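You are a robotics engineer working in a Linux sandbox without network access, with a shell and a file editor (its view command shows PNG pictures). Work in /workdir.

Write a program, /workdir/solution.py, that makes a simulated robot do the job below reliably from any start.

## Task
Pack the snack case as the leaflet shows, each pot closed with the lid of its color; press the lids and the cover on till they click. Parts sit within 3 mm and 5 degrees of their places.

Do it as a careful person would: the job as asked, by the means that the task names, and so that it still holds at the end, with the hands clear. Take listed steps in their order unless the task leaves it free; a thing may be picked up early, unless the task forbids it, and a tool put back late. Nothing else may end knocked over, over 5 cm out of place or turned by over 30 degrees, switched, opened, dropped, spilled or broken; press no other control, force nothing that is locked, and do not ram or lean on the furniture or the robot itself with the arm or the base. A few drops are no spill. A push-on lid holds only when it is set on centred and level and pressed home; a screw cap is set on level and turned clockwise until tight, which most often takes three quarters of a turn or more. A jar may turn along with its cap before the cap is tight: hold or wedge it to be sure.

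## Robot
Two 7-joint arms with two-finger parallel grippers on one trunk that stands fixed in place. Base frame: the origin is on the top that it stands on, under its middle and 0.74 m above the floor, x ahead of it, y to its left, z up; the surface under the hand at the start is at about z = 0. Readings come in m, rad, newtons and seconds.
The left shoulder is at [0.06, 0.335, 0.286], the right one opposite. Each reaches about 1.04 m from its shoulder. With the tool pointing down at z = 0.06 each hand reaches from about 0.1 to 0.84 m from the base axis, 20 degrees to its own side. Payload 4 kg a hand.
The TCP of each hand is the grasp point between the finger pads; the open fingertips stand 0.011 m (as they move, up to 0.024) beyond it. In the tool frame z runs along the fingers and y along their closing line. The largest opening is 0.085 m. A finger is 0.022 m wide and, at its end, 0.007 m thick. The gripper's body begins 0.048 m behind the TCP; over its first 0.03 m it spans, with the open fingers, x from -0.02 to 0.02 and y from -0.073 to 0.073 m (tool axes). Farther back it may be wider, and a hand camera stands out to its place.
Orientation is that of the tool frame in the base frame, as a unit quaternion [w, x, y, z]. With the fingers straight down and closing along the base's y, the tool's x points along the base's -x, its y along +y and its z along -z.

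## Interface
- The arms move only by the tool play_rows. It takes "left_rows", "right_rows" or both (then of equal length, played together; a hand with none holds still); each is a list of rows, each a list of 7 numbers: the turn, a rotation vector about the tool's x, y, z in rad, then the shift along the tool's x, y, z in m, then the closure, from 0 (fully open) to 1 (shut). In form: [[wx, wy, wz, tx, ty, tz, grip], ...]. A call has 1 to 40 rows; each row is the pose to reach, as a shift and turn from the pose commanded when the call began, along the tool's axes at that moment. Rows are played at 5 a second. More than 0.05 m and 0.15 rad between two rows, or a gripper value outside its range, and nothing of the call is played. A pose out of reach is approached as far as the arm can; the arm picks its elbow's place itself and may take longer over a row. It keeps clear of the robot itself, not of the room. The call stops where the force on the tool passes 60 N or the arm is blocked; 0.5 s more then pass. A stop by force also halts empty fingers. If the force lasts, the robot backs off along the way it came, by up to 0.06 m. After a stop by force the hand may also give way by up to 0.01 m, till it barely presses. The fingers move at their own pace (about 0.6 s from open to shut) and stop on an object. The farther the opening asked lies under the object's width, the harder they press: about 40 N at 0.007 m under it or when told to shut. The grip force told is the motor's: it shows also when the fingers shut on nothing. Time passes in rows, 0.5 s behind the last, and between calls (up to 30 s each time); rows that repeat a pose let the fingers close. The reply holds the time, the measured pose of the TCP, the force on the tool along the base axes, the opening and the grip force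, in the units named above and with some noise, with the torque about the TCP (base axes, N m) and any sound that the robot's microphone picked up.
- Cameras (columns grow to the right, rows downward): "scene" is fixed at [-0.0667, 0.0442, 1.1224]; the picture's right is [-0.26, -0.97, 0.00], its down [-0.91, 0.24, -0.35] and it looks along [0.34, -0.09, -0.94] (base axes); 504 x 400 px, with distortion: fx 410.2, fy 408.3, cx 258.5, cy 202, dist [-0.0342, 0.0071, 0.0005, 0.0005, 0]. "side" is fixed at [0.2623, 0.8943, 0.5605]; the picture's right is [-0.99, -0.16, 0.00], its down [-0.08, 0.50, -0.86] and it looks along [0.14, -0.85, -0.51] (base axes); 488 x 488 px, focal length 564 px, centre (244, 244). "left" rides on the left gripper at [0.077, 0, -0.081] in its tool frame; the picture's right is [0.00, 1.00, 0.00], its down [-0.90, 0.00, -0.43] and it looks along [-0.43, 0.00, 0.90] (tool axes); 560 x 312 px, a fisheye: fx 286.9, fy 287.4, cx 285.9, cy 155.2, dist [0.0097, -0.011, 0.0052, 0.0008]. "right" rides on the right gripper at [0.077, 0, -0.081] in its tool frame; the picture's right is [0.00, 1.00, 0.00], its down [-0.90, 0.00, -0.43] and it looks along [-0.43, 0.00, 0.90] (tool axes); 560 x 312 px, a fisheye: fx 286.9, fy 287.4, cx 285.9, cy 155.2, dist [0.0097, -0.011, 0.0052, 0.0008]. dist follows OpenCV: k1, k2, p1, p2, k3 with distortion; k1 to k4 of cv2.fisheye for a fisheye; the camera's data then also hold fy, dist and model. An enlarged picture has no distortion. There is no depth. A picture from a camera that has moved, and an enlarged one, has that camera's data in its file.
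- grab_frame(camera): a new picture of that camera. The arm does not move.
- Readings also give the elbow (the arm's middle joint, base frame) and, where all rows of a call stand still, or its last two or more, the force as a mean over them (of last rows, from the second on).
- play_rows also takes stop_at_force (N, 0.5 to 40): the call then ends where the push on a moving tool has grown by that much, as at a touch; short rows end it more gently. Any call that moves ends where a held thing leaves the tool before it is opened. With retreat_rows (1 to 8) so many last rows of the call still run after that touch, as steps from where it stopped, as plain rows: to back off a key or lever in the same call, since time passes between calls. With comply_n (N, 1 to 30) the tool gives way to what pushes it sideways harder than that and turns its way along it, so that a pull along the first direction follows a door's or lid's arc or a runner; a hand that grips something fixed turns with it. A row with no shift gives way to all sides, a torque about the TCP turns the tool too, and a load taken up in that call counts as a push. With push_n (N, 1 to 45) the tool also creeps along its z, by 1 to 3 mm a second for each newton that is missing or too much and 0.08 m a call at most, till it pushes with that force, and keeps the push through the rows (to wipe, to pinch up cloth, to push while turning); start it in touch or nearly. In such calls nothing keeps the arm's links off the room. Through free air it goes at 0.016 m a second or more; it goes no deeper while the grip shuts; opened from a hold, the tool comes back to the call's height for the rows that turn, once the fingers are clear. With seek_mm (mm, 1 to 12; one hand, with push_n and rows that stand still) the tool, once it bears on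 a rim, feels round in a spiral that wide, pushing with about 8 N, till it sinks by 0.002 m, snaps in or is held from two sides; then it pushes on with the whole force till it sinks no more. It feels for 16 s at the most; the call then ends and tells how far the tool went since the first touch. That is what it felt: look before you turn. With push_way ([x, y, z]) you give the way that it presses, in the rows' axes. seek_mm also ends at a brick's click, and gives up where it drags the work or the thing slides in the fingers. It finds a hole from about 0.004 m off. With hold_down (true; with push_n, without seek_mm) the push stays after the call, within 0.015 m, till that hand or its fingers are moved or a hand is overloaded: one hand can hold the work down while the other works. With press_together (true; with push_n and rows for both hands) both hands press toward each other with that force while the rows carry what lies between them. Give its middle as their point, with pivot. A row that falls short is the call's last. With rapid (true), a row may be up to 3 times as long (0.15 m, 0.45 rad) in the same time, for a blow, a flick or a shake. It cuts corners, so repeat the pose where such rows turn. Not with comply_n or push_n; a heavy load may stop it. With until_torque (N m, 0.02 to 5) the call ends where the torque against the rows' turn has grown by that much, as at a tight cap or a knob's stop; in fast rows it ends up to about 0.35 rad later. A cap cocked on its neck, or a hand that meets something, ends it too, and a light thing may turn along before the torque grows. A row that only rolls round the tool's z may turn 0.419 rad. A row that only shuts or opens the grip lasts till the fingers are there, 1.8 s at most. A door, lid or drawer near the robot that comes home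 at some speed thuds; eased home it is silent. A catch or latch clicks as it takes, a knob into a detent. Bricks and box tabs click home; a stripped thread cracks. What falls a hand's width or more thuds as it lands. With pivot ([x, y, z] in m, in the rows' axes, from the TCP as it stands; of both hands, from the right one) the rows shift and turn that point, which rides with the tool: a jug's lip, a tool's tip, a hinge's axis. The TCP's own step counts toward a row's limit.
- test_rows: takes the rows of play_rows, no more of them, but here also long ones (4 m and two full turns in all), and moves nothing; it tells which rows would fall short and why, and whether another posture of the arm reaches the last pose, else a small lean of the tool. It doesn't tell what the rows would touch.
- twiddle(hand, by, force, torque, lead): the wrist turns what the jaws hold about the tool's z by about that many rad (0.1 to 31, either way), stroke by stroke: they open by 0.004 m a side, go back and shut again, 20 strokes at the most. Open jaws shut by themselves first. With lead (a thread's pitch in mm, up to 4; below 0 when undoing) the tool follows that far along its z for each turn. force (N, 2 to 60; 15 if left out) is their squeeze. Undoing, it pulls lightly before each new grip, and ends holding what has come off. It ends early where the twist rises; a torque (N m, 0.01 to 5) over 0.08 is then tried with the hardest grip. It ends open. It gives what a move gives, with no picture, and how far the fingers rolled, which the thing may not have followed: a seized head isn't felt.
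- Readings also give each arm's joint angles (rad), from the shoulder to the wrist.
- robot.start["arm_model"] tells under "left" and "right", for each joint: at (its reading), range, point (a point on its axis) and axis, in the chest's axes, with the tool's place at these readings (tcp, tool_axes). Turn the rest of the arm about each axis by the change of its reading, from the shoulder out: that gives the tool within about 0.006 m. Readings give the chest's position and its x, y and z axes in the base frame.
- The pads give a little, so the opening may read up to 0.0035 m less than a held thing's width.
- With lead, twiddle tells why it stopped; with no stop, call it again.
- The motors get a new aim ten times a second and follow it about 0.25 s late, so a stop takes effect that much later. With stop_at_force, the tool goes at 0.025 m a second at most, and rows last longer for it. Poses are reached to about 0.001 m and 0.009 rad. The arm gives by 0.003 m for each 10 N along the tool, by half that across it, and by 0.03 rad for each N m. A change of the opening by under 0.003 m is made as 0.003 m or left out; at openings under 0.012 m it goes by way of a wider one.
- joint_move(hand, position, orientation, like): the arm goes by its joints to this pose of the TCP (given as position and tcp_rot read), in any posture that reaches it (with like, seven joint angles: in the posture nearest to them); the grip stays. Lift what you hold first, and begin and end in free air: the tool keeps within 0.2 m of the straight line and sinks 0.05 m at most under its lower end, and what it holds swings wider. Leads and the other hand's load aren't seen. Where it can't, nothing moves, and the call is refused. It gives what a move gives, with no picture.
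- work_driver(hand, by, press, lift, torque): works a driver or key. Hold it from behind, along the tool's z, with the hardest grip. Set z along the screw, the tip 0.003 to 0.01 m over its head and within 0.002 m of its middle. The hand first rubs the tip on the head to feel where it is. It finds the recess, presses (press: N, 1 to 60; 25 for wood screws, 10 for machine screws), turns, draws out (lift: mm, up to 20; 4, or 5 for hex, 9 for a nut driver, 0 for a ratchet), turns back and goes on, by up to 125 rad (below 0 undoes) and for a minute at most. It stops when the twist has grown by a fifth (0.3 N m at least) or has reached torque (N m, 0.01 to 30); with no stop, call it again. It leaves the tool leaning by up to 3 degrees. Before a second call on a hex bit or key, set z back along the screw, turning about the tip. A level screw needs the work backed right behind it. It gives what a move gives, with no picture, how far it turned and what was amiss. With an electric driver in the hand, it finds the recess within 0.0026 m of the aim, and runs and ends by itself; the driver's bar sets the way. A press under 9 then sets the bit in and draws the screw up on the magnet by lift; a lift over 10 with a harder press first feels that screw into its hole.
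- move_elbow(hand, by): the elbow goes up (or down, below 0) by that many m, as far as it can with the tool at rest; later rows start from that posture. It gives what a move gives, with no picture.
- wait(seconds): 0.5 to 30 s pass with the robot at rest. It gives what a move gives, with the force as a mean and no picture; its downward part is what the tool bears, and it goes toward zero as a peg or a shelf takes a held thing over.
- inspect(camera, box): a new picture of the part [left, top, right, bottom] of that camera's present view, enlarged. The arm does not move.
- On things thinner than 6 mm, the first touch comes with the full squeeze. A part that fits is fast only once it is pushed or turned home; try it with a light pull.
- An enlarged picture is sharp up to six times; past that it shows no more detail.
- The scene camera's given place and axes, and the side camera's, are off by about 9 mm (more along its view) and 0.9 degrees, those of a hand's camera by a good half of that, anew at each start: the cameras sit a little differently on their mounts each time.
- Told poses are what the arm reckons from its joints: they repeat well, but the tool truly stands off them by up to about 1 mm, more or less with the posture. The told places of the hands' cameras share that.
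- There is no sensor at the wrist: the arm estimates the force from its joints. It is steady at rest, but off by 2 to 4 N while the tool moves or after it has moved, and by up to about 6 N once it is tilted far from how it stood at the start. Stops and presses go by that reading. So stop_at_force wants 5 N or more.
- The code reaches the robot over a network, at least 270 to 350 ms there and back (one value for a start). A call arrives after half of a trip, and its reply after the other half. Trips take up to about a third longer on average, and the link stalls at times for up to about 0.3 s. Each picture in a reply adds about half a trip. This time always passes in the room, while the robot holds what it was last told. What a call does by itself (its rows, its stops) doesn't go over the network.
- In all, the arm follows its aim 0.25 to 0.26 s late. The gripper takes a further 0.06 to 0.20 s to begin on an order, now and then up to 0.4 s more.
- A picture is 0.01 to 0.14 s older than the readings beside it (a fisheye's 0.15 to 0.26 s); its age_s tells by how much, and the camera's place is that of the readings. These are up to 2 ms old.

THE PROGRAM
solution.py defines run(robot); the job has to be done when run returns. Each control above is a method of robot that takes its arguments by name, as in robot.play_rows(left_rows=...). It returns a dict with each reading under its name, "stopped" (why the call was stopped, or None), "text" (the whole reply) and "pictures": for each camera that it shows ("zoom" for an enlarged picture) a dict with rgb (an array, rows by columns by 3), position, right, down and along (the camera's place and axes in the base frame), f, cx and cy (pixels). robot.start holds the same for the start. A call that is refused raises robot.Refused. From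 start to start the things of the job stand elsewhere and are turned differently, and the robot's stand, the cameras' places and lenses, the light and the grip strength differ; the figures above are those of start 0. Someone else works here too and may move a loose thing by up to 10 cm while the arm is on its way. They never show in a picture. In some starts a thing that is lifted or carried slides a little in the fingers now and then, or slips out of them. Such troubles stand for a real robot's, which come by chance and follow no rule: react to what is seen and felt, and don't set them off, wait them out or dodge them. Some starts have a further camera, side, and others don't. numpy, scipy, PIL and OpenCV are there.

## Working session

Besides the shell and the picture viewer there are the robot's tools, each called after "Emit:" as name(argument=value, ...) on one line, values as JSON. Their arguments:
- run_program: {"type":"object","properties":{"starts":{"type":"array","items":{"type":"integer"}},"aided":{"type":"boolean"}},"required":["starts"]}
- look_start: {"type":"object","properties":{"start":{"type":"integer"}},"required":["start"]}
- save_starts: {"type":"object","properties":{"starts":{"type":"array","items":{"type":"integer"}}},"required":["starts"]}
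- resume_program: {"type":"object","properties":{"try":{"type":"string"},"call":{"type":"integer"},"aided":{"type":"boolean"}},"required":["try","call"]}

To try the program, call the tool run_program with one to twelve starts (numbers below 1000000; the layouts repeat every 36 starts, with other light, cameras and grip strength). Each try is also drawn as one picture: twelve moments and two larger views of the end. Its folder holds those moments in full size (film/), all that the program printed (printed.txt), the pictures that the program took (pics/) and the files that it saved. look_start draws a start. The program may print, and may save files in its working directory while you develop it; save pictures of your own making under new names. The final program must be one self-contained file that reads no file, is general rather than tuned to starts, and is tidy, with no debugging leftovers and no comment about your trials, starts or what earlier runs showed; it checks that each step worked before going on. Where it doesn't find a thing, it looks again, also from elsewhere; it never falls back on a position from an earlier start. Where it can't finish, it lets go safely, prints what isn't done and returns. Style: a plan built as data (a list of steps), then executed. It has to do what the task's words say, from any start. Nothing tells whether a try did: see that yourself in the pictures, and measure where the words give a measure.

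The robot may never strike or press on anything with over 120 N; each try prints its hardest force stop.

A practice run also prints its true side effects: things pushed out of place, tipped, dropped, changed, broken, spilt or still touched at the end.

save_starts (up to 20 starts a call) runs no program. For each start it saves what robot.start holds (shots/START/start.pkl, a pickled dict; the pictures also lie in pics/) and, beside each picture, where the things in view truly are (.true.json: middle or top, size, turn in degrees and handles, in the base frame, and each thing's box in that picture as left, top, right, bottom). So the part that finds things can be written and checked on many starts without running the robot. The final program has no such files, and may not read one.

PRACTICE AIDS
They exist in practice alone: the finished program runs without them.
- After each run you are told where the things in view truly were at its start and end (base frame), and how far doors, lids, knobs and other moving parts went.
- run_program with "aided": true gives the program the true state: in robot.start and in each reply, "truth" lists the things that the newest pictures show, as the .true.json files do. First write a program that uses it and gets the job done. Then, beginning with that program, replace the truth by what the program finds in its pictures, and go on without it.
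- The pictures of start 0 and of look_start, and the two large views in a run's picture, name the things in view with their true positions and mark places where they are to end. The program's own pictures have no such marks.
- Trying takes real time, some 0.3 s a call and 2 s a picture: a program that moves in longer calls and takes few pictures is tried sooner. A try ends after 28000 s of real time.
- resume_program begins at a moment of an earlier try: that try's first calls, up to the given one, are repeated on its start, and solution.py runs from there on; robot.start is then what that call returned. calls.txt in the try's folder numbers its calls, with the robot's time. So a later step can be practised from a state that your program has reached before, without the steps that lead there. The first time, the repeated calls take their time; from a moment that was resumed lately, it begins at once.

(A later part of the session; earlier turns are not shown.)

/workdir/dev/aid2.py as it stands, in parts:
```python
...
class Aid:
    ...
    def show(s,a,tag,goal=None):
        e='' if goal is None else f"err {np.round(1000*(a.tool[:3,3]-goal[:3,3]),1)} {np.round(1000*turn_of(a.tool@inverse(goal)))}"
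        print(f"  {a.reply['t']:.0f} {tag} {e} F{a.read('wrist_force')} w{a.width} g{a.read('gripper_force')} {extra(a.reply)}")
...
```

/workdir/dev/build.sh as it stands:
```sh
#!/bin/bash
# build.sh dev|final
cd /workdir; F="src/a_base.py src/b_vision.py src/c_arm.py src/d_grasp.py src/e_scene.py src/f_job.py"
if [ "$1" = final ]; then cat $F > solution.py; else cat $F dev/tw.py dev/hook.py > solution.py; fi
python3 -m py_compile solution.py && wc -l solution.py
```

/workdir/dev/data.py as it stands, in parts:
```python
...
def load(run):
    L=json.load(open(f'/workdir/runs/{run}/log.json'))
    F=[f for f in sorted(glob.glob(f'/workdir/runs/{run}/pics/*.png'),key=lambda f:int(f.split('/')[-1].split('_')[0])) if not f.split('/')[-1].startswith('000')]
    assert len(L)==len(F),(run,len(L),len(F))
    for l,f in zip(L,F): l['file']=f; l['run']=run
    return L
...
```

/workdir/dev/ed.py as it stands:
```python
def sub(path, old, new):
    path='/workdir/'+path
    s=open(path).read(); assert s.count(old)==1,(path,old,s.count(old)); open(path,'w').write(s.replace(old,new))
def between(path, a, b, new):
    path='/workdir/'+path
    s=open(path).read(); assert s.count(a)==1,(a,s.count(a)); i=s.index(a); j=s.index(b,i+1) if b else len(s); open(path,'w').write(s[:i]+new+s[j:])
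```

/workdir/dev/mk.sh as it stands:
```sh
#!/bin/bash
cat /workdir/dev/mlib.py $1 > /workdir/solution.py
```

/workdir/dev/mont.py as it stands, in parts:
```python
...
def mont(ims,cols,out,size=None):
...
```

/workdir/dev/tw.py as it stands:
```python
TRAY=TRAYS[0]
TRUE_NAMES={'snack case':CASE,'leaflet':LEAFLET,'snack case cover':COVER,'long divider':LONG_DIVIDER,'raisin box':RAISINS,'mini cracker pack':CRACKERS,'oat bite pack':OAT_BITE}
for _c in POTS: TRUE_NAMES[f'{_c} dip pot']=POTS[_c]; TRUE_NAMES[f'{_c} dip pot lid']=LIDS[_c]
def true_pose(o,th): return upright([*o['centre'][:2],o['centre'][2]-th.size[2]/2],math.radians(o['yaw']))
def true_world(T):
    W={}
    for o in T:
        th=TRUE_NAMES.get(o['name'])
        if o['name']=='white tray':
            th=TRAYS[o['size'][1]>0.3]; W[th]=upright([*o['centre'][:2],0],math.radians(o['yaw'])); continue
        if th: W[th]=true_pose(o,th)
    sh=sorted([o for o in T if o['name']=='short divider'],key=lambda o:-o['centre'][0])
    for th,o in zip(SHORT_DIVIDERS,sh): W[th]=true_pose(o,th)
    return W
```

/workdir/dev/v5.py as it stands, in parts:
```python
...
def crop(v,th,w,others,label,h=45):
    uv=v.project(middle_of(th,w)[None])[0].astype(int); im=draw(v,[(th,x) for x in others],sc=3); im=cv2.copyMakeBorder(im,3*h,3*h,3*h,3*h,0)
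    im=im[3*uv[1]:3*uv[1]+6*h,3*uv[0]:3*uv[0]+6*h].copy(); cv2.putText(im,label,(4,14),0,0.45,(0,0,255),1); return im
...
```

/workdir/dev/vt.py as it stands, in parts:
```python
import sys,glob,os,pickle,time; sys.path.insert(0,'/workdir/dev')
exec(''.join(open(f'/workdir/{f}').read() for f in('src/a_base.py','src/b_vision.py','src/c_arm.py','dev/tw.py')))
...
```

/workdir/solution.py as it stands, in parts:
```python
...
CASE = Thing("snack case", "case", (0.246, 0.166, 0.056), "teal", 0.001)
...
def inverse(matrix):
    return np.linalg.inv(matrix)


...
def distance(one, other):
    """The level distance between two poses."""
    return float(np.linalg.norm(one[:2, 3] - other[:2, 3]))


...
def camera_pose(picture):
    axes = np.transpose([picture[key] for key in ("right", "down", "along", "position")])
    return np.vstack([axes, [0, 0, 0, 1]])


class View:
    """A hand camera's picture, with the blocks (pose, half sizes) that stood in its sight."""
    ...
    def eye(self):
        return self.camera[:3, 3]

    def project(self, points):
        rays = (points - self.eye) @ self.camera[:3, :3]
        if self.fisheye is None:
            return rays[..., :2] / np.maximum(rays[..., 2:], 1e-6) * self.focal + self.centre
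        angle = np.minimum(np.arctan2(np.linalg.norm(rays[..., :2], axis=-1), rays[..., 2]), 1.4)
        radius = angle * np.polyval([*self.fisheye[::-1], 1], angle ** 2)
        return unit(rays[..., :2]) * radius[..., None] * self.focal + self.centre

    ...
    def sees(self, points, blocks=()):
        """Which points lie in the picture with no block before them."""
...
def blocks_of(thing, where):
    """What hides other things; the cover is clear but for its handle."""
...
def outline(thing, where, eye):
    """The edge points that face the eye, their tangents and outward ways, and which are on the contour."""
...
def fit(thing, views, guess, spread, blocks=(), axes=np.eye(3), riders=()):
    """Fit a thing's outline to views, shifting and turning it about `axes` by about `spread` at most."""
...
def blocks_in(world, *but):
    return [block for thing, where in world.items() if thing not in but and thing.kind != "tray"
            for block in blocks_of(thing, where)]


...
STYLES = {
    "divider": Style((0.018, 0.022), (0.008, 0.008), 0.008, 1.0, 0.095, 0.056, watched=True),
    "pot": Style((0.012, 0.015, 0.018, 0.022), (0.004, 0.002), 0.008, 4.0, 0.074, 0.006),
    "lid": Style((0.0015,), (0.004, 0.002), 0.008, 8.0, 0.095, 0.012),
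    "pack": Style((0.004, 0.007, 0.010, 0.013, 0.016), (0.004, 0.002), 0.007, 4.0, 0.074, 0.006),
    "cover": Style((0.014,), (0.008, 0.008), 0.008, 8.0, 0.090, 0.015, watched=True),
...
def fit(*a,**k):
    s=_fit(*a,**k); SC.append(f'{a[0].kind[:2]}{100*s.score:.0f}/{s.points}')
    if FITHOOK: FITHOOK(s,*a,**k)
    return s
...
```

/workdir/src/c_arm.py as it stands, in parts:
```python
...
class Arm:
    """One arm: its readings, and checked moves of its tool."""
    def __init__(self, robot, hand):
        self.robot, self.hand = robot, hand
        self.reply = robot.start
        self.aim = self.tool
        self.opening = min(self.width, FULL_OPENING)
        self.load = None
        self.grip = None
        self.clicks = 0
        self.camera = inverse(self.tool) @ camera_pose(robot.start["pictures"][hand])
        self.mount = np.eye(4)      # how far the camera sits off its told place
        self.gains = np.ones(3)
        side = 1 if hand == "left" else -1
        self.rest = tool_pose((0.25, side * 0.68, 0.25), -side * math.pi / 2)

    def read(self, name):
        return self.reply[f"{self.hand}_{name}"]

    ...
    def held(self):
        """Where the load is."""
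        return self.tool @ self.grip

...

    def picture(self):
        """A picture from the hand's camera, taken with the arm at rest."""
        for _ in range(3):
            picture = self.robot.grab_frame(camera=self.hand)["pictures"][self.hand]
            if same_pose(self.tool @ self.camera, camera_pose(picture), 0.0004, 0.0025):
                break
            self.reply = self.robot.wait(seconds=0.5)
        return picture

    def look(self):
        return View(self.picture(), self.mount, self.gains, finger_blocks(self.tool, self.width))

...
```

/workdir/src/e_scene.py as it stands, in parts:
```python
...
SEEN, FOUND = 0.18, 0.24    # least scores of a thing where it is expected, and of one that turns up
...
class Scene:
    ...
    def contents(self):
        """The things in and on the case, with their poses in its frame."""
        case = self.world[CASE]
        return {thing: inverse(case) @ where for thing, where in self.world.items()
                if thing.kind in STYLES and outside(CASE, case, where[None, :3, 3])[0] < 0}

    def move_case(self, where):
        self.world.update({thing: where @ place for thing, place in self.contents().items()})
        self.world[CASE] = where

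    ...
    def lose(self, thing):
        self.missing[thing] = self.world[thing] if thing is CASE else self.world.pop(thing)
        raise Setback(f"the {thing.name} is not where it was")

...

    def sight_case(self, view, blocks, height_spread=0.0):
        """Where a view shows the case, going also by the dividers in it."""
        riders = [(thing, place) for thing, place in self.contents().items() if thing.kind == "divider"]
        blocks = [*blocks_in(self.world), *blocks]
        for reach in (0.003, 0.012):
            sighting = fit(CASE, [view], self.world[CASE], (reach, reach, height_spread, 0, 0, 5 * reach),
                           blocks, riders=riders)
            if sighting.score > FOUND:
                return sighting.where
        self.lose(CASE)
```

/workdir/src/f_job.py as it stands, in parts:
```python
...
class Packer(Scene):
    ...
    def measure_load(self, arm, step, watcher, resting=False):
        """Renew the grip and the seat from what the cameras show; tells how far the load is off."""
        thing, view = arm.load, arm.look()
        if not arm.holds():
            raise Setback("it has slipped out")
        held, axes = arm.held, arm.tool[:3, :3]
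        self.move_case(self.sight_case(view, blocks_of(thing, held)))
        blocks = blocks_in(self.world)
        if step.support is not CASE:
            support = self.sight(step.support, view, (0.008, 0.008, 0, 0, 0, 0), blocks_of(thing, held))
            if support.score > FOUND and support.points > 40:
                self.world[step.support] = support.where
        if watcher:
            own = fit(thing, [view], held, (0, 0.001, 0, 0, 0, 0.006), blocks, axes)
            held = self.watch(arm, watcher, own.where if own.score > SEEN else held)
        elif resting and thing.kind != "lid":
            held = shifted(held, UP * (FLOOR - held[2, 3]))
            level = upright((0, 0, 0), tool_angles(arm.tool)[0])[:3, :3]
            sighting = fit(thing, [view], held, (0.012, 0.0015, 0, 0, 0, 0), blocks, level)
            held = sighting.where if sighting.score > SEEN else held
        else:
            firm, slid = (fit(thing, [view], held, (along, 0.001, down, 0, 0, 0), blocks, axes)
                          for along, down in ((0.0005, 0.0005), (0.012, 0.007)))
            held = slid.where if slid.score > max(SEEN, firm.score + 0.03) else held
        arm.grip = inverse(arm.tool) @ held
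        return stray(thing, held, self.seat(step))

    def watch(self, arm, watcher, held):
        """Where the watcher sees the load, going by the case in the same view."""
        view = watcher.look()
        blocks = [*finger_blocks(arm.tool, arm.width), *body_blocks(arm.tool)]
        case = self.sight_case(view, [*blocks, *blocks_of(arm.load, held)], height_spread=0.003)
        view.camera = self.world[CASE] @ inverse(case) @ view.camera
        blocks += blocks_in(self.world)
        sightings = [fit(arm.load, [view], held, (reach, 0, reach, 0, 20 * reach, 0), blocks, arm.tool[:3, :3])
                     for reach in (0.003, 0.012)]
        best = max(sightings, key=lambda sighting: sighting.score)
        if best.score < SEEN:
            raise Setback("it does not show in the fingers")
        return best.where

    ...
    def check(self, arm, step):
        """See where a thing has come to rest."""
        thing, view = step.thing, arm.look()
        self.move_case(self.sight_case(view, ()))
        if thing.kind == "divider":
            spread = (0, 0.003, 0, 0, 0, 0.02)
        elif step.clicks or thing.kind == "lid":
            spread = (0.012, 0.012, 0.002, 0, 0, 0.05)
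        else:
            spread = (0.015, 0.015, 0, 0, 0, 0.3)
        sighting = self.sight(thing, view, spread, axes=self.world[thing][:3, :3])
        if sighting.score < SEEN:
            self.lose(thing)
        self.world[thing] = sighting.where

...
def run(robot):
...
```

```bash
cd /workdir/dev && python3 - <<'E'
from ed import *
between('src/c_arm.py','    def picture(self):','    def look(self):','''    def picture(self):
        """A picture from the hand's camera, its place made to agree with the tool's reading."""
        picture = self.robot.grab_frame(camera=self.hand)["pictures"][self.hand]
        told = camera_pose(picture) @ inverse(self.camera)
        return {**picture, "position": picture["position"] + (self.tool - told)[:3, 3]}

''')
between('src/e_scene.py','    def sight_case(self',None,'''    def sight_case(self, view, blocks=(), height_spread=0.0):
        """Where a view shows the case, going also by the dividers in it; or None."""
        riders = [(thing, place) for thing, place in self.contents().items() if thing.kind == "divider"]
        blocks = [*blocks_in(self.world), *blocks]
        for reach in (0.003, 0.012):
            sighting = fit(CASE, [view], self.world[CASE], (reach, reach, height_spread, 0, 0, 5 * reach),
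                           blocks, riders=riders)
            if sighting.score > FOUND and sighting.points > 50:
                return sighting.where
        return None

    def measure_case(self, view, blocks=(), needed=True):
        where = self.sight_case(view, blocks)
        if where is not None:
            self.move_case(where)
        elif needed:
            self.lose(CASE)


''')
sub('src/f_job.py','self.move_case(self.sight_case(view, blocks_of(thing, held)))','self.measure_case(view, blocks_of(thing, held), needed=held[2, 3] > STYLES[thing.kind].carry - 0.01)')
sub('src/f_job.py','''        view.camera = self.world[CASE] @''','''        if case is None:
            self.lose(CASE)
        view.camera = self.world[CASE] @''')
sub('src/f_job.py','''        self.move_case(self.sight_case(view, ()))
        if thing''','''        self.measure_case(view)
        if thing''')
sub('src/f_job.py','''            self.move_case(self.sight_case(view, ()))''','''            self.measure_case(view)''')
E
cat > rp.py <<'E'
"""Replay a recorded try: replay(run, until, hook, live=False)"""
import sys,glob,os,pickle,json,io,contextlib,types,cv2,numpy as np
sys.path.insert(0,'/workdir/dev'); from mont import mont
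np.set_printoptions(suppress=True,precision=1,linewidth=200)
class Stop(BaseException): pass
class Replay:
    class Refused(Exception): pass
    def __init__(s,run,until):
        s.d=glob.glob(f'/workdir/runs/{run}')[0]; s.L=pickle.load(open(s.d+'/rec.pkl','rb')); s.i=0; s.until=until; s.start=s.L[0][2]
        s.files=sorted([f for f in glob.glob(s.d+'/pics/*.png') if not os.path.basename(f).startswith('000')],key=lambda f:int(os.path.basename(f).split('_')[0])); s.k=0
    def __getattr__(s,name):
        def call(**k):
            s.i+=1
            if s.i>s.until or s.i>=len(s.L): raise Stop
            n,_,r=s.L[s.i]
            if n!=name: print('DIVERGED at',s.i,n,name,file=sys.stderr); raise Stop
            if isinstance(r,str): raise s.Refused(r)
            if r.get('pictures'):
                r=dict(r,pictures={c:dict(p,rgb=cv2.imread(s.files[s.k])[...,::-1].copy()) for c,p in r['pictures'].items()}); s.k+=1
            return r
        return call
def module(path):
    m=types.ModuleType('sol'); sys.modules['sol']=m; exec(compile(open(path).read(),path,'exec'),m.__dict__); return m
def current():
    m=types.ModuleType('cur'); sys.modules['cur']=m
    exec(''.join(open(f).read() for f in sorted(glob.glob('/workdir/src/*.py')))+open('/workdir/dev/tw.py').read(),m.__dict__); return m
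def fits(run,until=10**9):
    """All fits of a try, with plain data: cached."""
    d=glob.glob(f'/workdir/runs/{run}')[0]; c=d+'/fits.pkl'
    if os.path.exists(c): return pickle.load(open(c,'rb'))
    R=Replay(run,until); m=module(R.d+'/solution.py'); F=[]
    init=m.View.__init__
    def vinit(self,picture,mount,gains,blocks): init(self,picture,mount,gains,blocks); self.src=dict(file=R.files[[i for i,f in enumerate(KEYS) if f is picture['rgb']][0]],pic={k:v for k,v in picture.items() if k!='rgb'},gains=gains,blocks=blocks)
    KEYS=[]; pic=m.Arm.picture
    def apic(self): p=pic(self); KEYS.append(p['rgb']); return p
    m.View.__init__=vinit; m.Arm.picture=apic
    def hook(s,thing,views,guess,spread,blocks=(),axes=np.eye(3),riders=()):
        F.append(dict(n=R.i,by=sys._getframe(2).f_code.co_name+'/'+sys._getframe(3).f_code.co_name,thing=thing.name,views=[dict(v.src,camera=v.camera.copy()) for v in views],guess=guess,spread=spread,blocks=list(blocks),axes=axes,riders=[(t.name,p) for t,p in riders],where=s.where,score=s.score,points=s.points,truth=m.REC.T))
    m.FITHOOK=hook
    try:
        with contextlib.redirect_stdout(io.StringIO()): m.run(R)
    except Stop: pass
    pickle.dump(F,open(c,'wb')); return F
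M=current(); BYNAME={t.name:t for t in [M.CASE,M.LEAFLET,M.COVER,*M.TRAYS,*M.DIVIDERS,*M.SMALL_THINGS]}
def view(v):
    V=M.View(dict(v['pic'],rgb=cv2.imread(v['file'])[...,::-1]),np.eye(4),v['gains'],v['blocks']); V.camera=v['camera']; return V
def refit(f,**k):
    a=dict(guess=f['guess'],spread=f['spread'],blocks=f['blocks'],axes=f['axes'],riders=[(BYNAME[n],p) for n,p in f['riders']]); a.update(k)
    return M.fit(BYNAME[f['thing']],[view(v) for v in f['views']],**a)
def draw(fs,sc=2,crop=None,wheres=None):
    V=view(fs[0]['views'][0]); im=cv2.resize((V.rgb[...,::-1]*255).astype(np.uint8),None,fx=sc,fy=sc,interpolation=cv2.INTER_CUBIC)
    for j,f in enumerate(fs):
        V=view(f['views'][0]); w0=wheres[j] if wheres else f['where']
        for th,w in [(BYNAME[f['thing']],w0)]+[(BYNAME[n],w0@p) for n,p in f['riders']]:
            P,t,o,c=M.outline(th,w,V.eye); seen=V.sees(P,f['blocks'])
            for uv,s,k in zip((V.project(P)+0.5)*sc-0.5,seen,c):
                if np.abs(uv).max()<3000 and s: cv2.circle(im,(int(uv[0]*16),int(uv[1]*16)),12,(0,255,0) if k else (255,0,255),-1,cv2.LINE_AA,4)
    if crop: im=im[crop[1]*sc:crop[3]*sc,crop[0]*sc:crop[2]*sc].copy()
    cv2.putText(im,f"{fs[0]['n']} "+' '.join(f"{f['score']:.2f}" for f in fs),(4,14),0,0.5,(0,0,255),1); return im
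def true(f,th=None):
    th=th or BYNAME[f['thing']]; c=[o for o in f['truth'] if M.TRUE_NAMES.get(o['name']) is th or (o['name']=='short divider' and th in M.SHORT_DIVIDERS)]
    return min((M.true_pose(o,th) for o in c),key=lambda p:M.distance(p,f['where'])) if c else None
E
cd .. && dev/build.sh dev
```

```text
1577 solution.py
```

Emit:
run_program(starts=[1,3,4,6], aided=true)

```text
start 1: the program ran to its end; ended at 774 s after 480 calls; force stops 0; side effects: none; picture: runs/019_start1/film.png
truly, at the start (base frame, m): snack case middle [0.361, -0.099, 0.028], turned -92.0 degrees; long divider middle [0.298, -0.404, 0.03], turned -90.0 degrees; short divider middle [0.258, -0.404, 0.03], turned -90.0 degrees; short divider middle [0.218, -0.403, 0.03], turned -90.0 degrees; red dip pot middle [0.36, 0.223, 0.023], turned -89.0 degrees; yellow dip pot middle [0.361, 0.138, 0.023], turned -89.0 degrees; blue dip pot middle [0.321, 0.299, 0.023], turned -6.0 degrees; raisin box middle [0.448, 0.194, 0.016], turned -113.0 degrees; mini cracker pack middle [0.449, 0.28, 0.02], turned 148.0 degrees; oat bite pack middle [0.171, 0.111, 0.01], turned 52.0 degrees; red dip pot lid middle [0.218, 0.032, 0.006], turned 153.0 degrees; yellow dip pot lid middle [0.269, 0.155, 0.011], turned 109.0 degrees; blue dip pot lid middle [0.225, -0.157, 0.006], turned -70.0 degrees; snack case cover middle [0.407, -0.404, 0.02], turned -90.0 degrees; white tray middle [0.343, -0.404, 0.012], turned -90.0 degrees; white tray middle [0.36, 0.223, 0.006], turned -89.0 degrees
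truly, at the end (base frame, m): snack case middle [0.364, -0.1, 0.028], turned -92.0 degrees; long divider middle [0.364, -0.1, 0.027], turned -92.0 degrees; short divider middle [0.366, -0.06, 0.027], turned -2.0 degrees; short divider middle [0.363, -0.14, 0.027], turned 178.0 degrees; red dip pot middle [0.408, -0.02, 0.024], turned -47.0 degrees; yellow dip pot middle [0.322, -0.096, 0.024], turned 43.0 degrees; blue dip pot middle [0.401, -0.18, 0.024], turned 52.0 degrees; raisin box middle [0.448, 0.194, 0.016], turned -113.0 degrees; mini cracker pack middle [0.403, -0.1, 0.021], turned -92.0 degrees; oat bite pack middle [0.322, -0.176, 0.016], turned -93.0 degrees; red dip pot lid middle [0.408, -0.02, 0.041], turned -104.0 degrees; yellow dip pot lid middle [0.322, -0.096, 0.041], turned -13.0 degrees; blue dip pot lid middle [0.401, -0.18, 0.041], turned 150.0 degrees; snack case cover middle [0.406, -0.404, 0.02], turned -90.0 degrees; white tray middle [0.342, -0.404, 0.012], turned -90.0 degrees
Stopped: the cracker pack would not go into its place.
 real 1079

start 3: the program ran to its end; ended at 628 s after 469 calls; force stops 0; side effects: none; picture: runs/019_start3/film.png
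truly, at the start (base frame, m): snack case middle [0.355, -0.04, 0.028], turned -90.0 degrees; long divider middle [0.303, -0.329, 0.03], turned -87.0 degrees; short divider middle [0.263, -0.332, 0.03], turned -87.0 degrees; short divider middle [0.223, -0.334, 0.03], turned -87.0 degrees; red dip pot middle [0.365, 0.25, 0.023], turned -88.0 degrees; yellow dip pot middle [0.102, 0.14, 0.018], turned 2.0 degrees; blue dip pot middle [0.362, 0.335, 0.023], turned -88.0 degrees; raisin box middle [0.48, 0.206, 0.016], turned 101.0 degrees; mini cracker pack middle [0.23, -0.004, 0.015], turned 96.0 degrees; oat bite pack middle [0.483, 0.438, 0.01], turned 158.0 degrees; red dip pot lid middle [0.336, 0.438, 0.006], turned 22.0 degrees; yellow dip pot lid middle [0.254, 0.356, 0.011], turned -136.0 degrees; blue dip pot lid middle [0.334, 0.174, 0.011], turned 127.0 degrees; snack case cover middle [0.411, -0.323, 0.02], turned -87.0 degrees; leaflet middle [0.641, -0.079, 0.133], turned -91.0 degrees; white tray middle [0.365, 0.25, 0.006], turned -88.0 degrees
truly, at the end (base frame, m): snack case middle [0.354, -0.039, 0.028], turned -90.0 degrees; long divider middle [0.354, -0.039, 0.027], turned -90.0 degrees; short divider middle [0.353, 0.001, 0.027], turned 180.0 degrees; short divider middle [0.223, -0.334, 0.03], turned -87.0 degrees; red dip pot middle [0.365, 0.25, 0.023], turned -88.0 degrees; yellow dip pot middle [0.102, 0.14, 0.018], turned 2.0 degrees; blue dip pot middle [0.362, 0.335, 0.023], turned -88.0 degrees; raisin box middle [0.48, 0.206, 0.016], turned 101.0 degrees; mini cracker pack middle [0.23, -0.004, 0.015], turned 96.0 degrees; oat bite pack middle [0.483, 0.438, 0.01], turned 158.0 degrees; red dip pot lid middle [0.336, 0.438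, 0.006], turned 22.0 degrees; yellow dip pot lid middle [0.254, 0.356, 0.011], turned -136.0 degrees; blue dip pot lid middle [0.334, 0.174, 0.011], turned 127.0 degrees; snack case cover middle [0.412, -0.323, 0.02], turned -87.0 degrees; white tray middle [0.348, -0.327, 0.012], turned -87.0 degrees
Stopped: the first short divider would not go into its place.
 real 1111

start 4: the program ran to its end; ended at 1106 s after 722 calls; force stops 0; side effects: none; picture: runs/019_start4/film.png
truly, at the start (base frame, m): snack case middle [0.377, -0.141, 0.028], turned -88.0 degrees; long divider middle [0.313, -0.427, 0.03], turned -92.0 degrees; short divider middle [0.273, -0.425, 0.03], turned -92.0 degrees; short divider middle [0.233, -0.424, 0.03], turned -92.0 degrees; red dip pot middle [0.345, 0.155, 0.023], turned -90.0 degrees; yellow dip pot middle [0.237, -0.065, 0.018], turned 43.0 degrees; blue dip pot middle [0.308, 0.063, 0.023], turned 80.0 degrees; raisin box middle [0.433, 0.07, 0.016], turned -85.0 degrees; mini cracker pack middle [0.513, 0.125, 0.015], turned 12.0 degrees; oat bite pack middle [0.285, 0.365, 0.01], turned -24.0 degrees; red dip pot lid middle [0.556, 0.227, 0.006], turned 86.0 degrees; yellow dip pot lid middle [0.237, 0.216, 0.011], turned -77.0 degrees; blue dip pot lid middle [0.13, 0.072, 0.006], turned -162.0 degrees; snack case cover middle [0.422, -0.43, 0.02], turned -92.0 degrees; leaflet middle [0.643, -0.178, 0.133], turned -88.0 degrees; white tray middle [0.345, 0.155, 0.006], turned -90.0 degrees
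truly, at the end (base frame, m): snack case middle [0.376, -0.139, 0.028], turned -89.0 degrees; long divider middle [0.377, -0.139, 0.027], turned -89.0 degrees; short divider middle [0.376, -0.099, 0.027], turned 1.0 degrees; short divider middle [0.378, -0.179, 0.027], turned -179.0 degrees; red dip pot middle [0.414, -0.057, 0.024], turned -29.0 degrees; yellow dip pot middle [0.339, -0.139, 0.024], turned -106.0 degrees; blue dip pot middle [0.418, -0.218, 0.024], turned 157.0 degrees; raisin box middle [0.336, -0.06, 0.017], turned -89.0 degrees; mini cracker pack middle [0.416, -0.139, 0.021], turned -89.0 degrees; oat bite pack middle [0.338, -0.219, 0.016], turned -89.0 degrees; red dip pot lid middle [0.414, -0.057, 0.041], turned -49.0 degrees; yellow dip pot lid middle [0.339, -0.139, 0.041], turned -31.0 degrees; blue dip pot lid middle [0.418, -0.218, 0.041], turned -115.0 degrees; snack case cover middle [0.422, -0.43, 0.02], turned -92.0 degrees; white tray middle [0.358, -0.428, 0.012], turned -92.0 degrees
Stopped: the red pot would not go into its place.
 real 1709

start 6: the program ran to its end; ended at 619 s after 435 calls; force stops 0; side effects: none; picture: runs/019_start6/film.png
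truly, at the start (base frame, m): snack case middle [0.348, -0.017, 0.028], turned -91.0 degrees; long divider middle [0.306, -0.305, 0.03], turned -88.0 degrees; short divider middle [0.266, -0.306, 0.03], turned -88.0 degrees; short divider middle [0.226, -0.307, 0.03], turned -88.0 degrees; red dip pot middle [0.346, 0.303, 0.023], turned -90.0 degrees; yellow dip pot middle [0.145, 0.231, 0.018], turned 178.0 degrees; blue dip pot middle [0.345, 0.388, 0.023], turned -90.0 degrees; raisin box middle [0.573, 0.292, 0.011], turned 112.0 degrees; mini cracker pack middle [0.068, 0.223, 0.015], turned 70.0 degrees; oat bite pack middle [0.46, 0.517, 0.01], turned -137.0 degrees; red dip pot lid middle [0.141, 0.427, 0.006], turned 2.0 degrees; yellow dip pot lid middle [0.445, 0.379, 0.011], turned -33.0 degrees; blue dip pot lid middle [0.147, -0.095, 0.006], turned -53.0 degrees; snack case cover middle [0.415, -0.302, 0.02], turned -88.0 degrees; white tray middle [0.346, 0.303, 0.006], turned -90.0 degrees; leaflet middle [0.635, 0.01, 0.133], turned -90.0 degrees
truly, at the end (base frame, m): snack case middle [0.348, -0.018, 0.028], turned -93.0 degrees; long divider middle [0.348, -0.018, 0.027], turned -93.0 degrees; short divider middle [0.266, -0.306, 0.03], turned -88.0 degrees; short divider middle [0.351, 0.022, 0.027], turned -4.0 degrees; red dip pot middle [0.346, 0.303, 0.023], turned -90.0 degrees; yellow dip pot middle [0.145, 0.231, 0.018], turned 178.0 degrees; blue dip pot middle [0.345, 0.388, 0.023], turned -90.0 degrees; raisin box middle [0.573, 0.292, 0.011], turned 112.0 degrees; mini cracker pack middle [0.068, 0.223, 0.015], turned 70.0 degrees; oat bite pack middle [0.46, 0.517, 0.01], turned -137.0 degrees; red dip pot lid middle [0.141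, 0.427, 0.006], turned 2.0 degrees; yellow dip pot lid middle [0.445, 0.379, 0.011], turned -33.0 degrees; blue dip pot lid middle [0.147, -0.095, 0.006], turned -53.0 degrees; snack case cover middle [0.415, -0.302, 0.02], turned -88.0 degrees
Stopped: the first short divider would not go into its place.
 real 1118
```

```bash
cd /workdir; for s in 3 6; do echo "#### $s"; grep -v ' spot ' runs/019_start$s/out.txt | sed 's/measure_load/ML/; s/stopped in row.*touch.*/touch/' | cut -c1-125 | head -42; done
```

```text
#### 3
[48] 85s == long divider
  [50] approach left [1.62 0.17] [-4.  0. 44.] 
  [51] measure e(-0.4,0.1,0.0,0.0) tilt 0/0 di58/54
  [53] measure e(0.2,0.1,0.0,-0.0) tilt 0/0 di81/30
  [59] aim_camera True right [ 0.47 -0.07  0.25] [ 2.88 -0.4 ] 
  [61] ML  stray 1.7 83.5 e(-0.2,-0.0,-2.0,0.5) tilt 0/0 ca50/94 di65/19 ca26/205 di59/126 di59/126
  [64] ML  stray 2.4 59.0 e(-0.3,-2.3,0.6,-0.1) tilt 0/0 ca54/85 di67/19 ca34/206 di61/113 di60/113
  [67] ML  stray 3.0 56.1 e(0.1,0.3,-0.6,-0.1) tilt 1/0 ca56/82 di66/21 ca32/248 di64/112 di64/112
  [70] ML  stray 0.7 56.0 e(0.2,0.6,-0.0,-0.1) tilt 0/1 ca52/84 di65/18 ca32/249 di64/112 di64/112
   [71] touch
  [73] ML R stray 1.2 49.5 e(-0.6,0.3,0.3,-0.1) tilt 3/3 ca49/78 di66/18 ca30/251 di65/112 di65/112
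  [77] ML  stray 3.3 57.9 !!e(-0.5,-2.4,0.8,-0.0) tilt 1/1 ca49/82 di67/19 ca35/205 di64/114 di64/114
  [80] ML  stray 1.6 56.1 e(-0.4,-0.4,0.9,0.0) tilt 0/0 ca55/84 di67/19 ca38/171 di75/113 di76/113
  [83] ML  stray 1.2 55.8 e(-0.5,-2.1,0.7,0.0) tilt 0/0 ca49/84 di67/19 ca33/211 di64/112 di63/112
   [84] touch
  [86] ML R stray 1.5 0.5 e(-0.2,-2.6,-0.1,0.0) tilt 0/0 ca50/64 di68/19 ca26/225 di47/112 di47/112
  [89] check stray 1.5 0.5 e(-0.1,-2.6,-0.1,0.0) tilt 0/0 ca61/142 di91/55
[89] 151s == first short divider
  [93] approach left [ 1.62 -0.  ] [-20.  -0.  42.] 
  [94] measure e(-0.5,-0.6,0.0,-0.1) tilt 0/0 di81/57
  [96] measure e(-0.1,-0.6,0.0,-0.0) tilt 0/0 di75/48
  [102] aim_camera True right [ 0.38 -0.11  0.26] [ 1.83 -0.4 ] 
  [104] ML  stray 0.9 90.7 e(-0.6,-0.2,1.0,0.1) tilt 0/1 ca52/235 di88/30 ca50/155 di66/121 di66/121
  [107] ML  stray 0.8 56.6 e(-0.4,0.5,1.4,0.1) tilt 0/0 ca50/231 di87/29 ca47/149 di74/111 di74/111
  [110] ML  stray 0.9 56.5 e(-0.5,0.5,1.3,0.2) tilt 0/0 ca50/230 di88/27 ca50/149 di73/111 di73/111
  [113] ML  stray 1.6 56.8 e(0.3,0.0,1.4,-0.3) tilt 0/0 ca51/231 di87/29 ca48/145 di72/111 di73/111
   [114] touch
  [116] ML R stray 3.6 1.9 !!e(3.7,-0.6,1.5,0.1) tilt 0/0 ca52/175 di76/29 ca47/142 di42/63 di41/63
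  [120] ML  stray 3.9 56.2 e(0.1,-0.5,1.9,-0.0) tilt 0/0 ca53/252 di87/29 ca50/149 di74/107 di75/107
  [123] ML  stray 0.7 55.9 e(-0.3,0.1,1.8,-0.1) tilt 0/0 ca53/228 di88/29 ca49/143 di73/111 di73/111
   [124] touch
  [126] ML R stray 3.6 1.7 !!e(3.6,-0.5,1.4,0.0) tilt 0/0 ca55/174 di78/29 ca47/143 di39/63 di39/63
  [130] ML  stray 3.9 55.7 e(0.2,0.4,1.5,0.1) tilt 0/0 ca52/252 di90/29 ca51/151 di73/110 di73/110
  [133] ML  stray 0.6 55.6 e(-0.5,0.2,1.5,0.0) tilt 0/0 ca52/231 di60/29 ca50/145 di74/111 di74/111
   [134] touch
  [136] ML R stray 3.6 1.5 !!e(3.6,-0.3,1.4,0.1) tilt 0/0 ca54/175 di74/29 ca46/142 di42/63 di42/63
  [140] ML  stray 2.9 55.9 e(0.1,0.3,0.8,0.0) tilt 0/0 ca52/249 di60/29 ca50/144 di75/111 di75/111
  [143] ML  stray 0.2 56.5 e(-0.0,0.1,1.5,0.1) tilt 0/0 ca52/230 di61/29 ca49/144 di73/106 di73/106
   [144] touch
  [146] ML R stray 3.8 1.5 !!e(3.8,-0.3,1.3,0.0) tilt 0/1 ca54/173 di72/29 ca46/140 di48/59 di48/59
first short divider: it does not settle in its seat
[147] 230s !! regroup ca54/173 di72/29 ca46/140 di48/59 di48/59
#### 6
[48] 93s == long divider
  [50] approach left [ 1.6 -0. ] [ 0. -0. 42.] 
  [51] measure e(0.4,-0.3,0.0,-0.7) tilt 0/0 di57/53
  [53] measure e(1.0,-0.3,0.0,-0.7) tilt 0/0 di51/28
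  [59] aim_camera True right [ 0.46 -0.05  0.25] [ 2.88 -0.4 ] 
  [61] ML  stray 0.6 86.5 e(1.0,-0.3,-1.0,1.2) tilt 0/0 ca50/97 di64/19 ca30/200 di62/127 di62/127
  [64] ML  stray 0.7 58.7 e(1.2,-0.7,1.4,0.8) tilt 0/0 ca50/83 di63/19 ca27/202 di70/118 di71/118
  [67] ML  stray 0.6 56.2 e(1.1,0.3,1.0,0.8) tilt 0/0 ca50/83 di60/18 ca29/203 di71/119 di72/119
   [68] touch
  [70] ML R stray 2.0 1.5 e(1.3,-1.2,-0.6,1.0) tilt 0/0 ca51/62 di63/18 ca30/200 di54/87 di46/109
  [74] ML  stray 1.6 58.6 e(0.2,-0.7,1.4,-0.5) tilt 1/0 ca51/82 di64/19 ca28/202 di72/119 di72/119
  [77] ML  stray 0.7 55.9 e(-0.4,-0.4,0.7,0.0) tilt 0/0 ca50/83 di60/18 ca29/216 di73/118 di73/118
   [78] touch
  [80] ML R stray 1.3 1.7 e(0.3,1.0,-0.7,0.1) tilt 1/0 ca52/62 di61/18 ca31/199 di46/112 di46/112
  [83] check stray 1.2 1.7 e(0.1,1.0,-0.7,0.0) tilt 1/0 ca49/153 di60/53
[83] 161s == first short divider
  [87] approach left [ 1.61 -0.01] [-20.  -0.  42.] 
  [88] measure e(0.5,-0.9,0.0,-0.7) tilt 0/0 di55/55
  [90] measure e(1.3,-0.9,0.0,-0.7) tilt 0/0 di55/42
  [96] aim_camera True right [ 0.38 -0.09  0.25] [ 1.84 -0.4 ] 
  [98] ML  stray 1.3 89.6 e(0.2,0.4,1.2,0.0) tilt 0/0 ca40/227 di59/27 ca43/161 di70/111 di70/111
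  [101] ML  stray 1.0 57.5 e(-0.1,0.6,1.7,-0.2) tilt 1/0 ca40/210 di59/25 ca43/182 di66/93 di66/93
  [104] ML  stray 0.8 56.0 e(-0.6,0.4,1.6,-0.2) tilt 0/0 ca40/210 di59/25 ca43/182 di67/92 di67/92
  [107] ML  stray 0.8 55.9 e(-0.6,0.3,1.6,-0.2) tilt 0/0 ca39/212 di61/26 ca43/182 di68/92 di68/92
   [108] touch
  [110] ML R stray 4.6 4.3 !!e(-3.9,0.1,3.1,0.4) tilt 1/0 ca43/151 di55/25 ca42/125 di50/39 di53/58
  [114] ML  stray 4.5 55.5 e(0.4,0.6,1.1,-0.4) tilt 1/1 ca39/230 di59/24 ca43/178 di71/92 di71/92
  [117] ML  stray 0.8 56.8 e(0.4,-0.6,1.8,0.2) tilt 0/0 ca38/214 di62/25 ca43/181 di66/92 di66/92
   [118] touch
  [120] ML R stray 4.4 4.2 !!e(-3.6,-0.2,3.1,0.4) tilt 1/0 ca42/159 di53/24 ca43/125 di47/39 di49/58
  [124] ML  stray 4.1 55.6 e(0.1,-0.2,1.3,-0.3) tilt 1/1 ca39/228 di59/24 ca43/179 di71/91 di71/91
  [127] ML  stray 1.3 56.5 e(0.5,0.3,2.2,-0.4) tilt 0/0 ca40/212 di61/25 ca44/180 di67/91 di67/91
  [130] ML  stray 0.6 56.6 e(-0.3,-0.7,2.1,0.1) tilt 0/1 ca36/221 di61/25 ca44/175 di67/90 di67/89
   [131] touch
  [133] ML R stray 2.9 5.1 !!e(2.5,-0.5,3.5,0.5) tilt 1/0 ca43/158 di55/25 ca45/126 di41/40 di41/41
  [137] ML  stray 2.6 56.2 e(0.5,0.2,1.9,-0.3) tilt 1/1 ca43/193 di55/26 ca46/186 di65/91 di65/91
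  [140] ML  stray 0.5 56.1 e(-0.0,0.2,1.9,0.1) tilt 0/0 ca39/208 di61/25 ca45/181 di68/92 di68/92
   [141] touch
  [143] ML R stray 3.0 6.0 !!e(2.6,-0.8,4.3,0.4) tilt 1/0 ca43/157 di55/25 ca45/127 di41/39 di43/40
first short divider: it does not settle in its seat
[144] 247s !! regroup ca43/157 di55/25 ca45/127 di41/39 di43/40
  [149] aim_camera True right [ 0.38 -0.09  0.26] [ 1.83 -0.4 ] 
```

```bash
cd /workdir/dev && export OMP_NUM_THREADS=1 && cat > r1.py <<'E'
from rp import *
F=fits('019_start3')
ims=[]
for n in (64,67):
    fs=[f for f in F if f['n']==n and ('watch' in f['by'])]; print([(f['by'],f['thing'],round(f['score'],2)) for f in fs])
    ims.append(draw(fs[:2],3,(130,90,440,290)))
mont(ims,1,'view/m.png')
E
python3 r1.py
```

```text
[('sight_case/watch', 'snack case', np.float64(0.34)), ('watch/measure_load', 'long divider', np.float64(0.61)), ('watch/measure_load', 'long divider', np.float64(0.6))]
[('sight_case/watch', 'snack case', np.float64(0.32)), ('watch/measure_load', 'long divider', np.float64(0.64)), ('watch/measure_load', 'long divider', np.float64(0.64))]
```

View /workdir/dev/view/m.png

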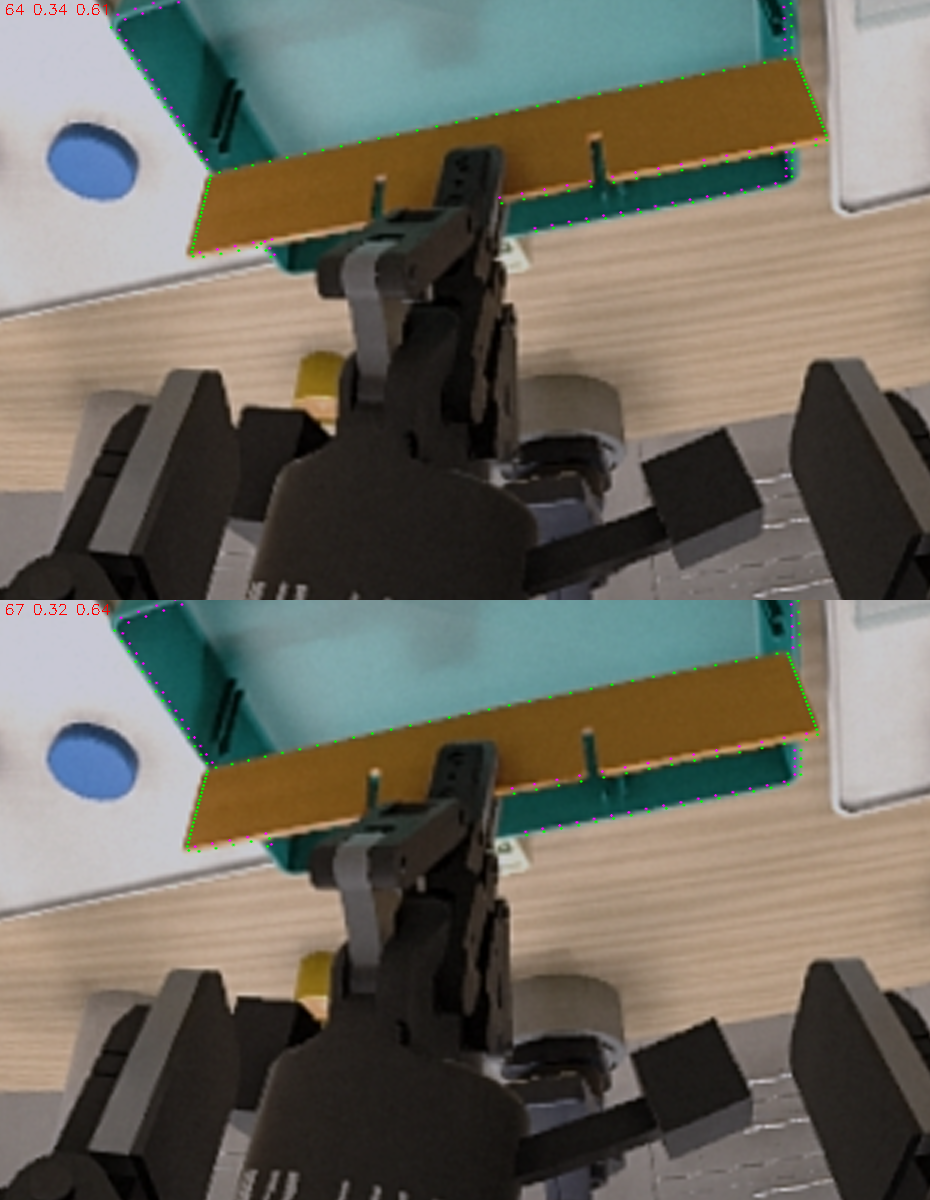

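```bash
cd /workdir/dev && export OMP_NUM_THREADS=1 && cat > r1.py <<'E'
from rp import *
F=fits('019_start3')
ims=[]
for n in (64,67):
    fs=[f for f in F if f['n']==n and ('watch' in f['by'])]; print(1000*(fs[0]['where']-fs[0]['guess'])[:3,3],1000*fs[0]['where'][:3,3],1000*true(fs[0])[:3,3], 1000*fs[1]['where'][:3,3])
    ims+= [draw(fs[:1],6,(150,35,235,135)),draw(fs[:1],6,(340,15,425,115))]
mont(ims,2,'view/m.png')
z=glob.glob('/workdir/runs/016_start3/pics/*zoom.png'); print([cv2.imread(f).shape for f in z[:4]])
E
python3 r1.py
```

```text
[-3.   3.8 -3.4] [352.3 -36.9  -3.4] [355. -40.   0.] [355.  -43.1  64.6]
[-2.5  1.1 -1.7] [352.9 -39.6  -1.7] [355. -40.   0.] [355.6 -37.8  60.5]
[(560, 560, 3), (560, 560, 3), (560, 560, 3), (560, 560, 3)]
```

View /workdir/dev/view/m.png

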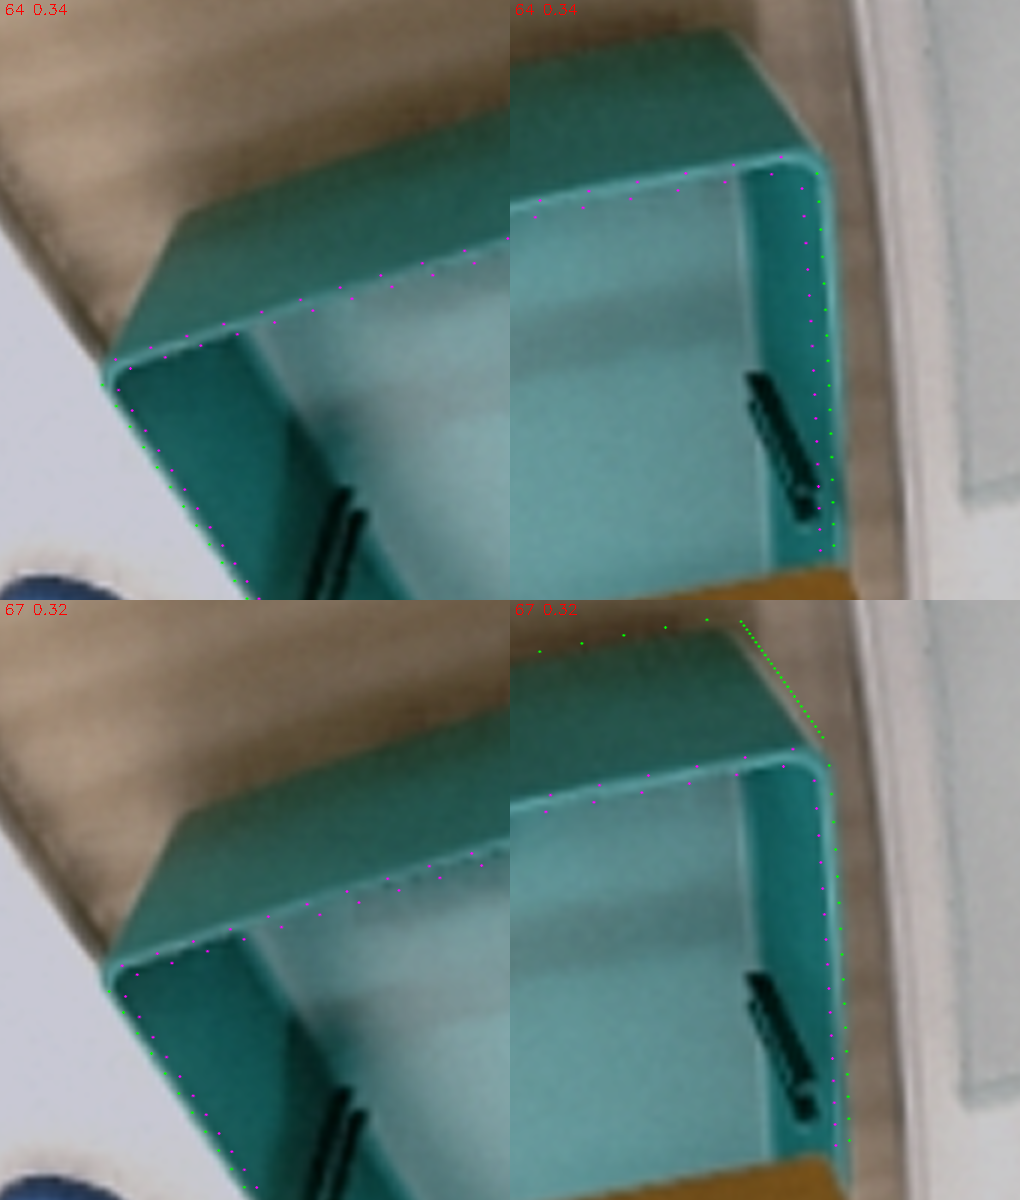

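```bash
cd /workdir && cat > dev/show.sh <<'E'
#!/bin/bash
# show.sh run pattern nlines
grep -v ' spot ' /workdir/runs/$1/out.txt | sed 's/measure_load/ML/; s/stopped in row.*touch.*/touch/; s/ tilt 0\/0//; s/-0\.0\b/0/g; s/\b0\.0\b/0/g' | grep -m1 -A$3 -- "$2" | cut -c1-125
E
chmod +x dev/show.sh; grep -h '==' runs/019_start1/out.txt | tr '\n' ' '; echo; dev/show.sh 019_start1 '== blue pot' 75
```

```text
[48] 85s == long divider [161] 245s == first short divider [205] 311s == second short divider [238] 360s == blue pot [267] 416s == yellow pot [289] 461s == red pot [311] 502s == blue lid [340] 550s == yellow lid [366] 600s == red lid [392] 640s == oat bite pack [458] 737s == cracker pack 
[238] 360s == blue pot
  [242] approach right [-2.09  0.  ] [-0. -0. 34.] 
  [243] measure e(0.1,0.1,0,0) po39/96
  [245] measure e(0,0.7,0,0) po45/105
   [247] stopped in row 4 (right hand): the held thing left the tool; the commanded pose is now the measured 
blue pot: it has slipped out
[247] 385s !! regroup po45/105
  [250] aim_camera True right [0.3  0.26 0.22] [-2.1   0.35] 
  [253] approach right [-2.1 -0. ] [-0. -0. 34.] 
  [254] measure e(-0.2,0.5,0,0) po40/96
  [256] measure e(-0.2,0.5,0,0) po43/104
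  [261] ML  stray 2.7 65.9 e(0.3,-1.0,-1.1,0) tilt 0/1 ca47/217 po33/89 po39/90
  [264] ML R stray 1.2 0 e(0.2,-1.2,0,0) tilt 0/1 ca41/150 po35/91
  [267] check stray 1.5 0 e(0.2,0.1,0,0) ca48/251 po40/96
[267] 416s == yellow pot
  [271] approach left [ 1.31 -0.  ] [ 0.  0. 34.] 
  [272] measure e(0.3,0.5,0,0) po48/96
  [274] measure e(0.2,1.7,0,0) po50/105
  [279] ML  stray 0.8 68.4 e(-1.6,-1.3,0.4,0) ca45/324 po41/95 po42/95
  [282] ML R stray 2.4 0 e(0.2,-1.5,0,0) ca34/220 po38/95
  [286] ML R stray 0.1 0 e(1.1,-1.6,0,0) ca36/247 po38/95
  [289] check stray 1.7 0 e(-0.4,-0.5,0,0) ca45/337 po46/96
[289] 461s == red pot
  [293] approach right [ 3.14 -0.  ] [-0.  0. 34.] 
  [294] measure e(0.8,1.0,0,0) po27/96
  [296] measure e(0.2,1.0,0,0) po38/104
  [301] ML  stray 3.3 64.3 !!e(-1.8,-1.4,-2.7,0) ca25/172 po30/94 po41/92
  [304] ML R stray 1.8 0 e(-0.9,-0.3,0,0) ca22/49 ca22/51 po33/91
   [307] touch
  [308] ML R stray 0.8 0 e(-0.9,-0.7,0,0) ca22/53 ca22/53 po33/91
  [311] check stray 0.9 0 e(-0.4,-1.7,0,0) ca35/288 po40/96
[311] 502s == blue lid
  [315] approach left [3.14 0.  ] [-0.  0. 23.] 
  [316] measure e(-0.8,0.7,-0.5,0) li32/96
  [318] measure e(-1.4,0.5,-0.5,0) li32/88
  [323] ML  stray 0.5 61.9 e(0.8,-1.1,0.4,0) ca34/362 po34/61 li22/85 li27/84
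  [325] ML  stray 1.0 11.4 e(-0.4,-0.2,-0.1,0) ca33/304 po0/0 li25/84 li24/84
  [327] ML  stray 0.3 12.0 e(0.1,-0.6,0.5,0) ca31/304 po53/6 li22/84 li22/84
   [328] touch
  [329] ML R stray 0.6 2.0 e(0,-0.9,0.5,0) ca31/277 po54/7 li25/84 li24/84
  [332] check stray 0.7 3.0 e(-0.3,-0.6,1.5,0) ca35/459 li31/96
   [337] heard: snap
  [340] check e(-0.6,-0.7,0.9,0) ca35/457 li33/96
[340] 550s == yellow lid
  [344] approach right [-0.26 -0.  ] [ 0. -0. 23.] 
  [345] measure e(-0.4,0.4,-0.5,0) li31/96
  [347] measure e(-0.8,-0.4,-0.5,0) li38/87
  [352] ML  stray 0.7 60.4 e(0.1,-0.6,0.9,0) tilt 1/1 ca49/309 po42/60 li27/84 li28/84
  [354] ML  stray 0.3 12.1 e(0,0,0.6,0) ca44/284 po66/6 li26/84 li26/84
   [355] touch
  [356] ML R stray 1.0 2.2 e(-0.5,-0.4,0.7,0) ca40/261 po60/6 li22/84 li23/84
  [359] check stray 1.8 3.1 e(-0.5,0.4,1.6,0) ca46/376 li32/96
   [363] heard: snap
  [366] check e(0,0.4,1.0,0) ca47/379 li34/96
[366] 600s == red lid
  [368] approach right [2.1 0. ] [-0.  0. 23.] 
  [369] measure e(0.7,0.4,-0.5,0) li38/96
  [371] measure e(0.8,0.1,-0.5,0) li39/87
  [376] ML  stray 1.6 59.8 e(0.2,-1.2,0.3,0) ca27/220 po36/60 li23/84 li23/84
  [378] ML  stray 0.3 11.9 e(0.4,-1.6,0.4,0) ca25/151 po20/20 li23/83 li23/83
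   [379] touch
  [380] ML R stray 0.2 1.9 e(-0.2,-0.7,0.4,0) ca23/119 ca24/117 po66/14 li28/83 li28/83
  [383] check stray 0.2 2.2 e(-0.3,-0.5,0.7,0) ca34/336 li41/96
   [389] heard: snap
  [392] check e(0,-0.3,0.3,0) ca39/339 li42/96
[392] 640s == oat bite pack
  [394] approach right [-2.27  0.  ] [ 0. -0. 37.] 
  [395] measure e(-0.6,1.4,0,-0.6) pa50/62
  [397] measure e(-0.6,0.8,0,-0.5) pa42/81
  [402] ML  stray 1.9 67.5 e(-0.3,-0.4,0.5,0.2) ca37/197 pa39/49 pa40/51
   [404] touch
  [405] ML R stray 2.5 0 e(1.6,-0.2,0,0.1) ca32/127 pa50/36
   [408] touch
  [409] ML R stray 2.7 0 !!e(1.1,-3.2,0,0.2) ca31/106 pa51/34
   [412] touch
  [413] ML R stray 0.7 0 !!e(1.5,-3.2,0,-0.1) ca36/124 pa50/36
```

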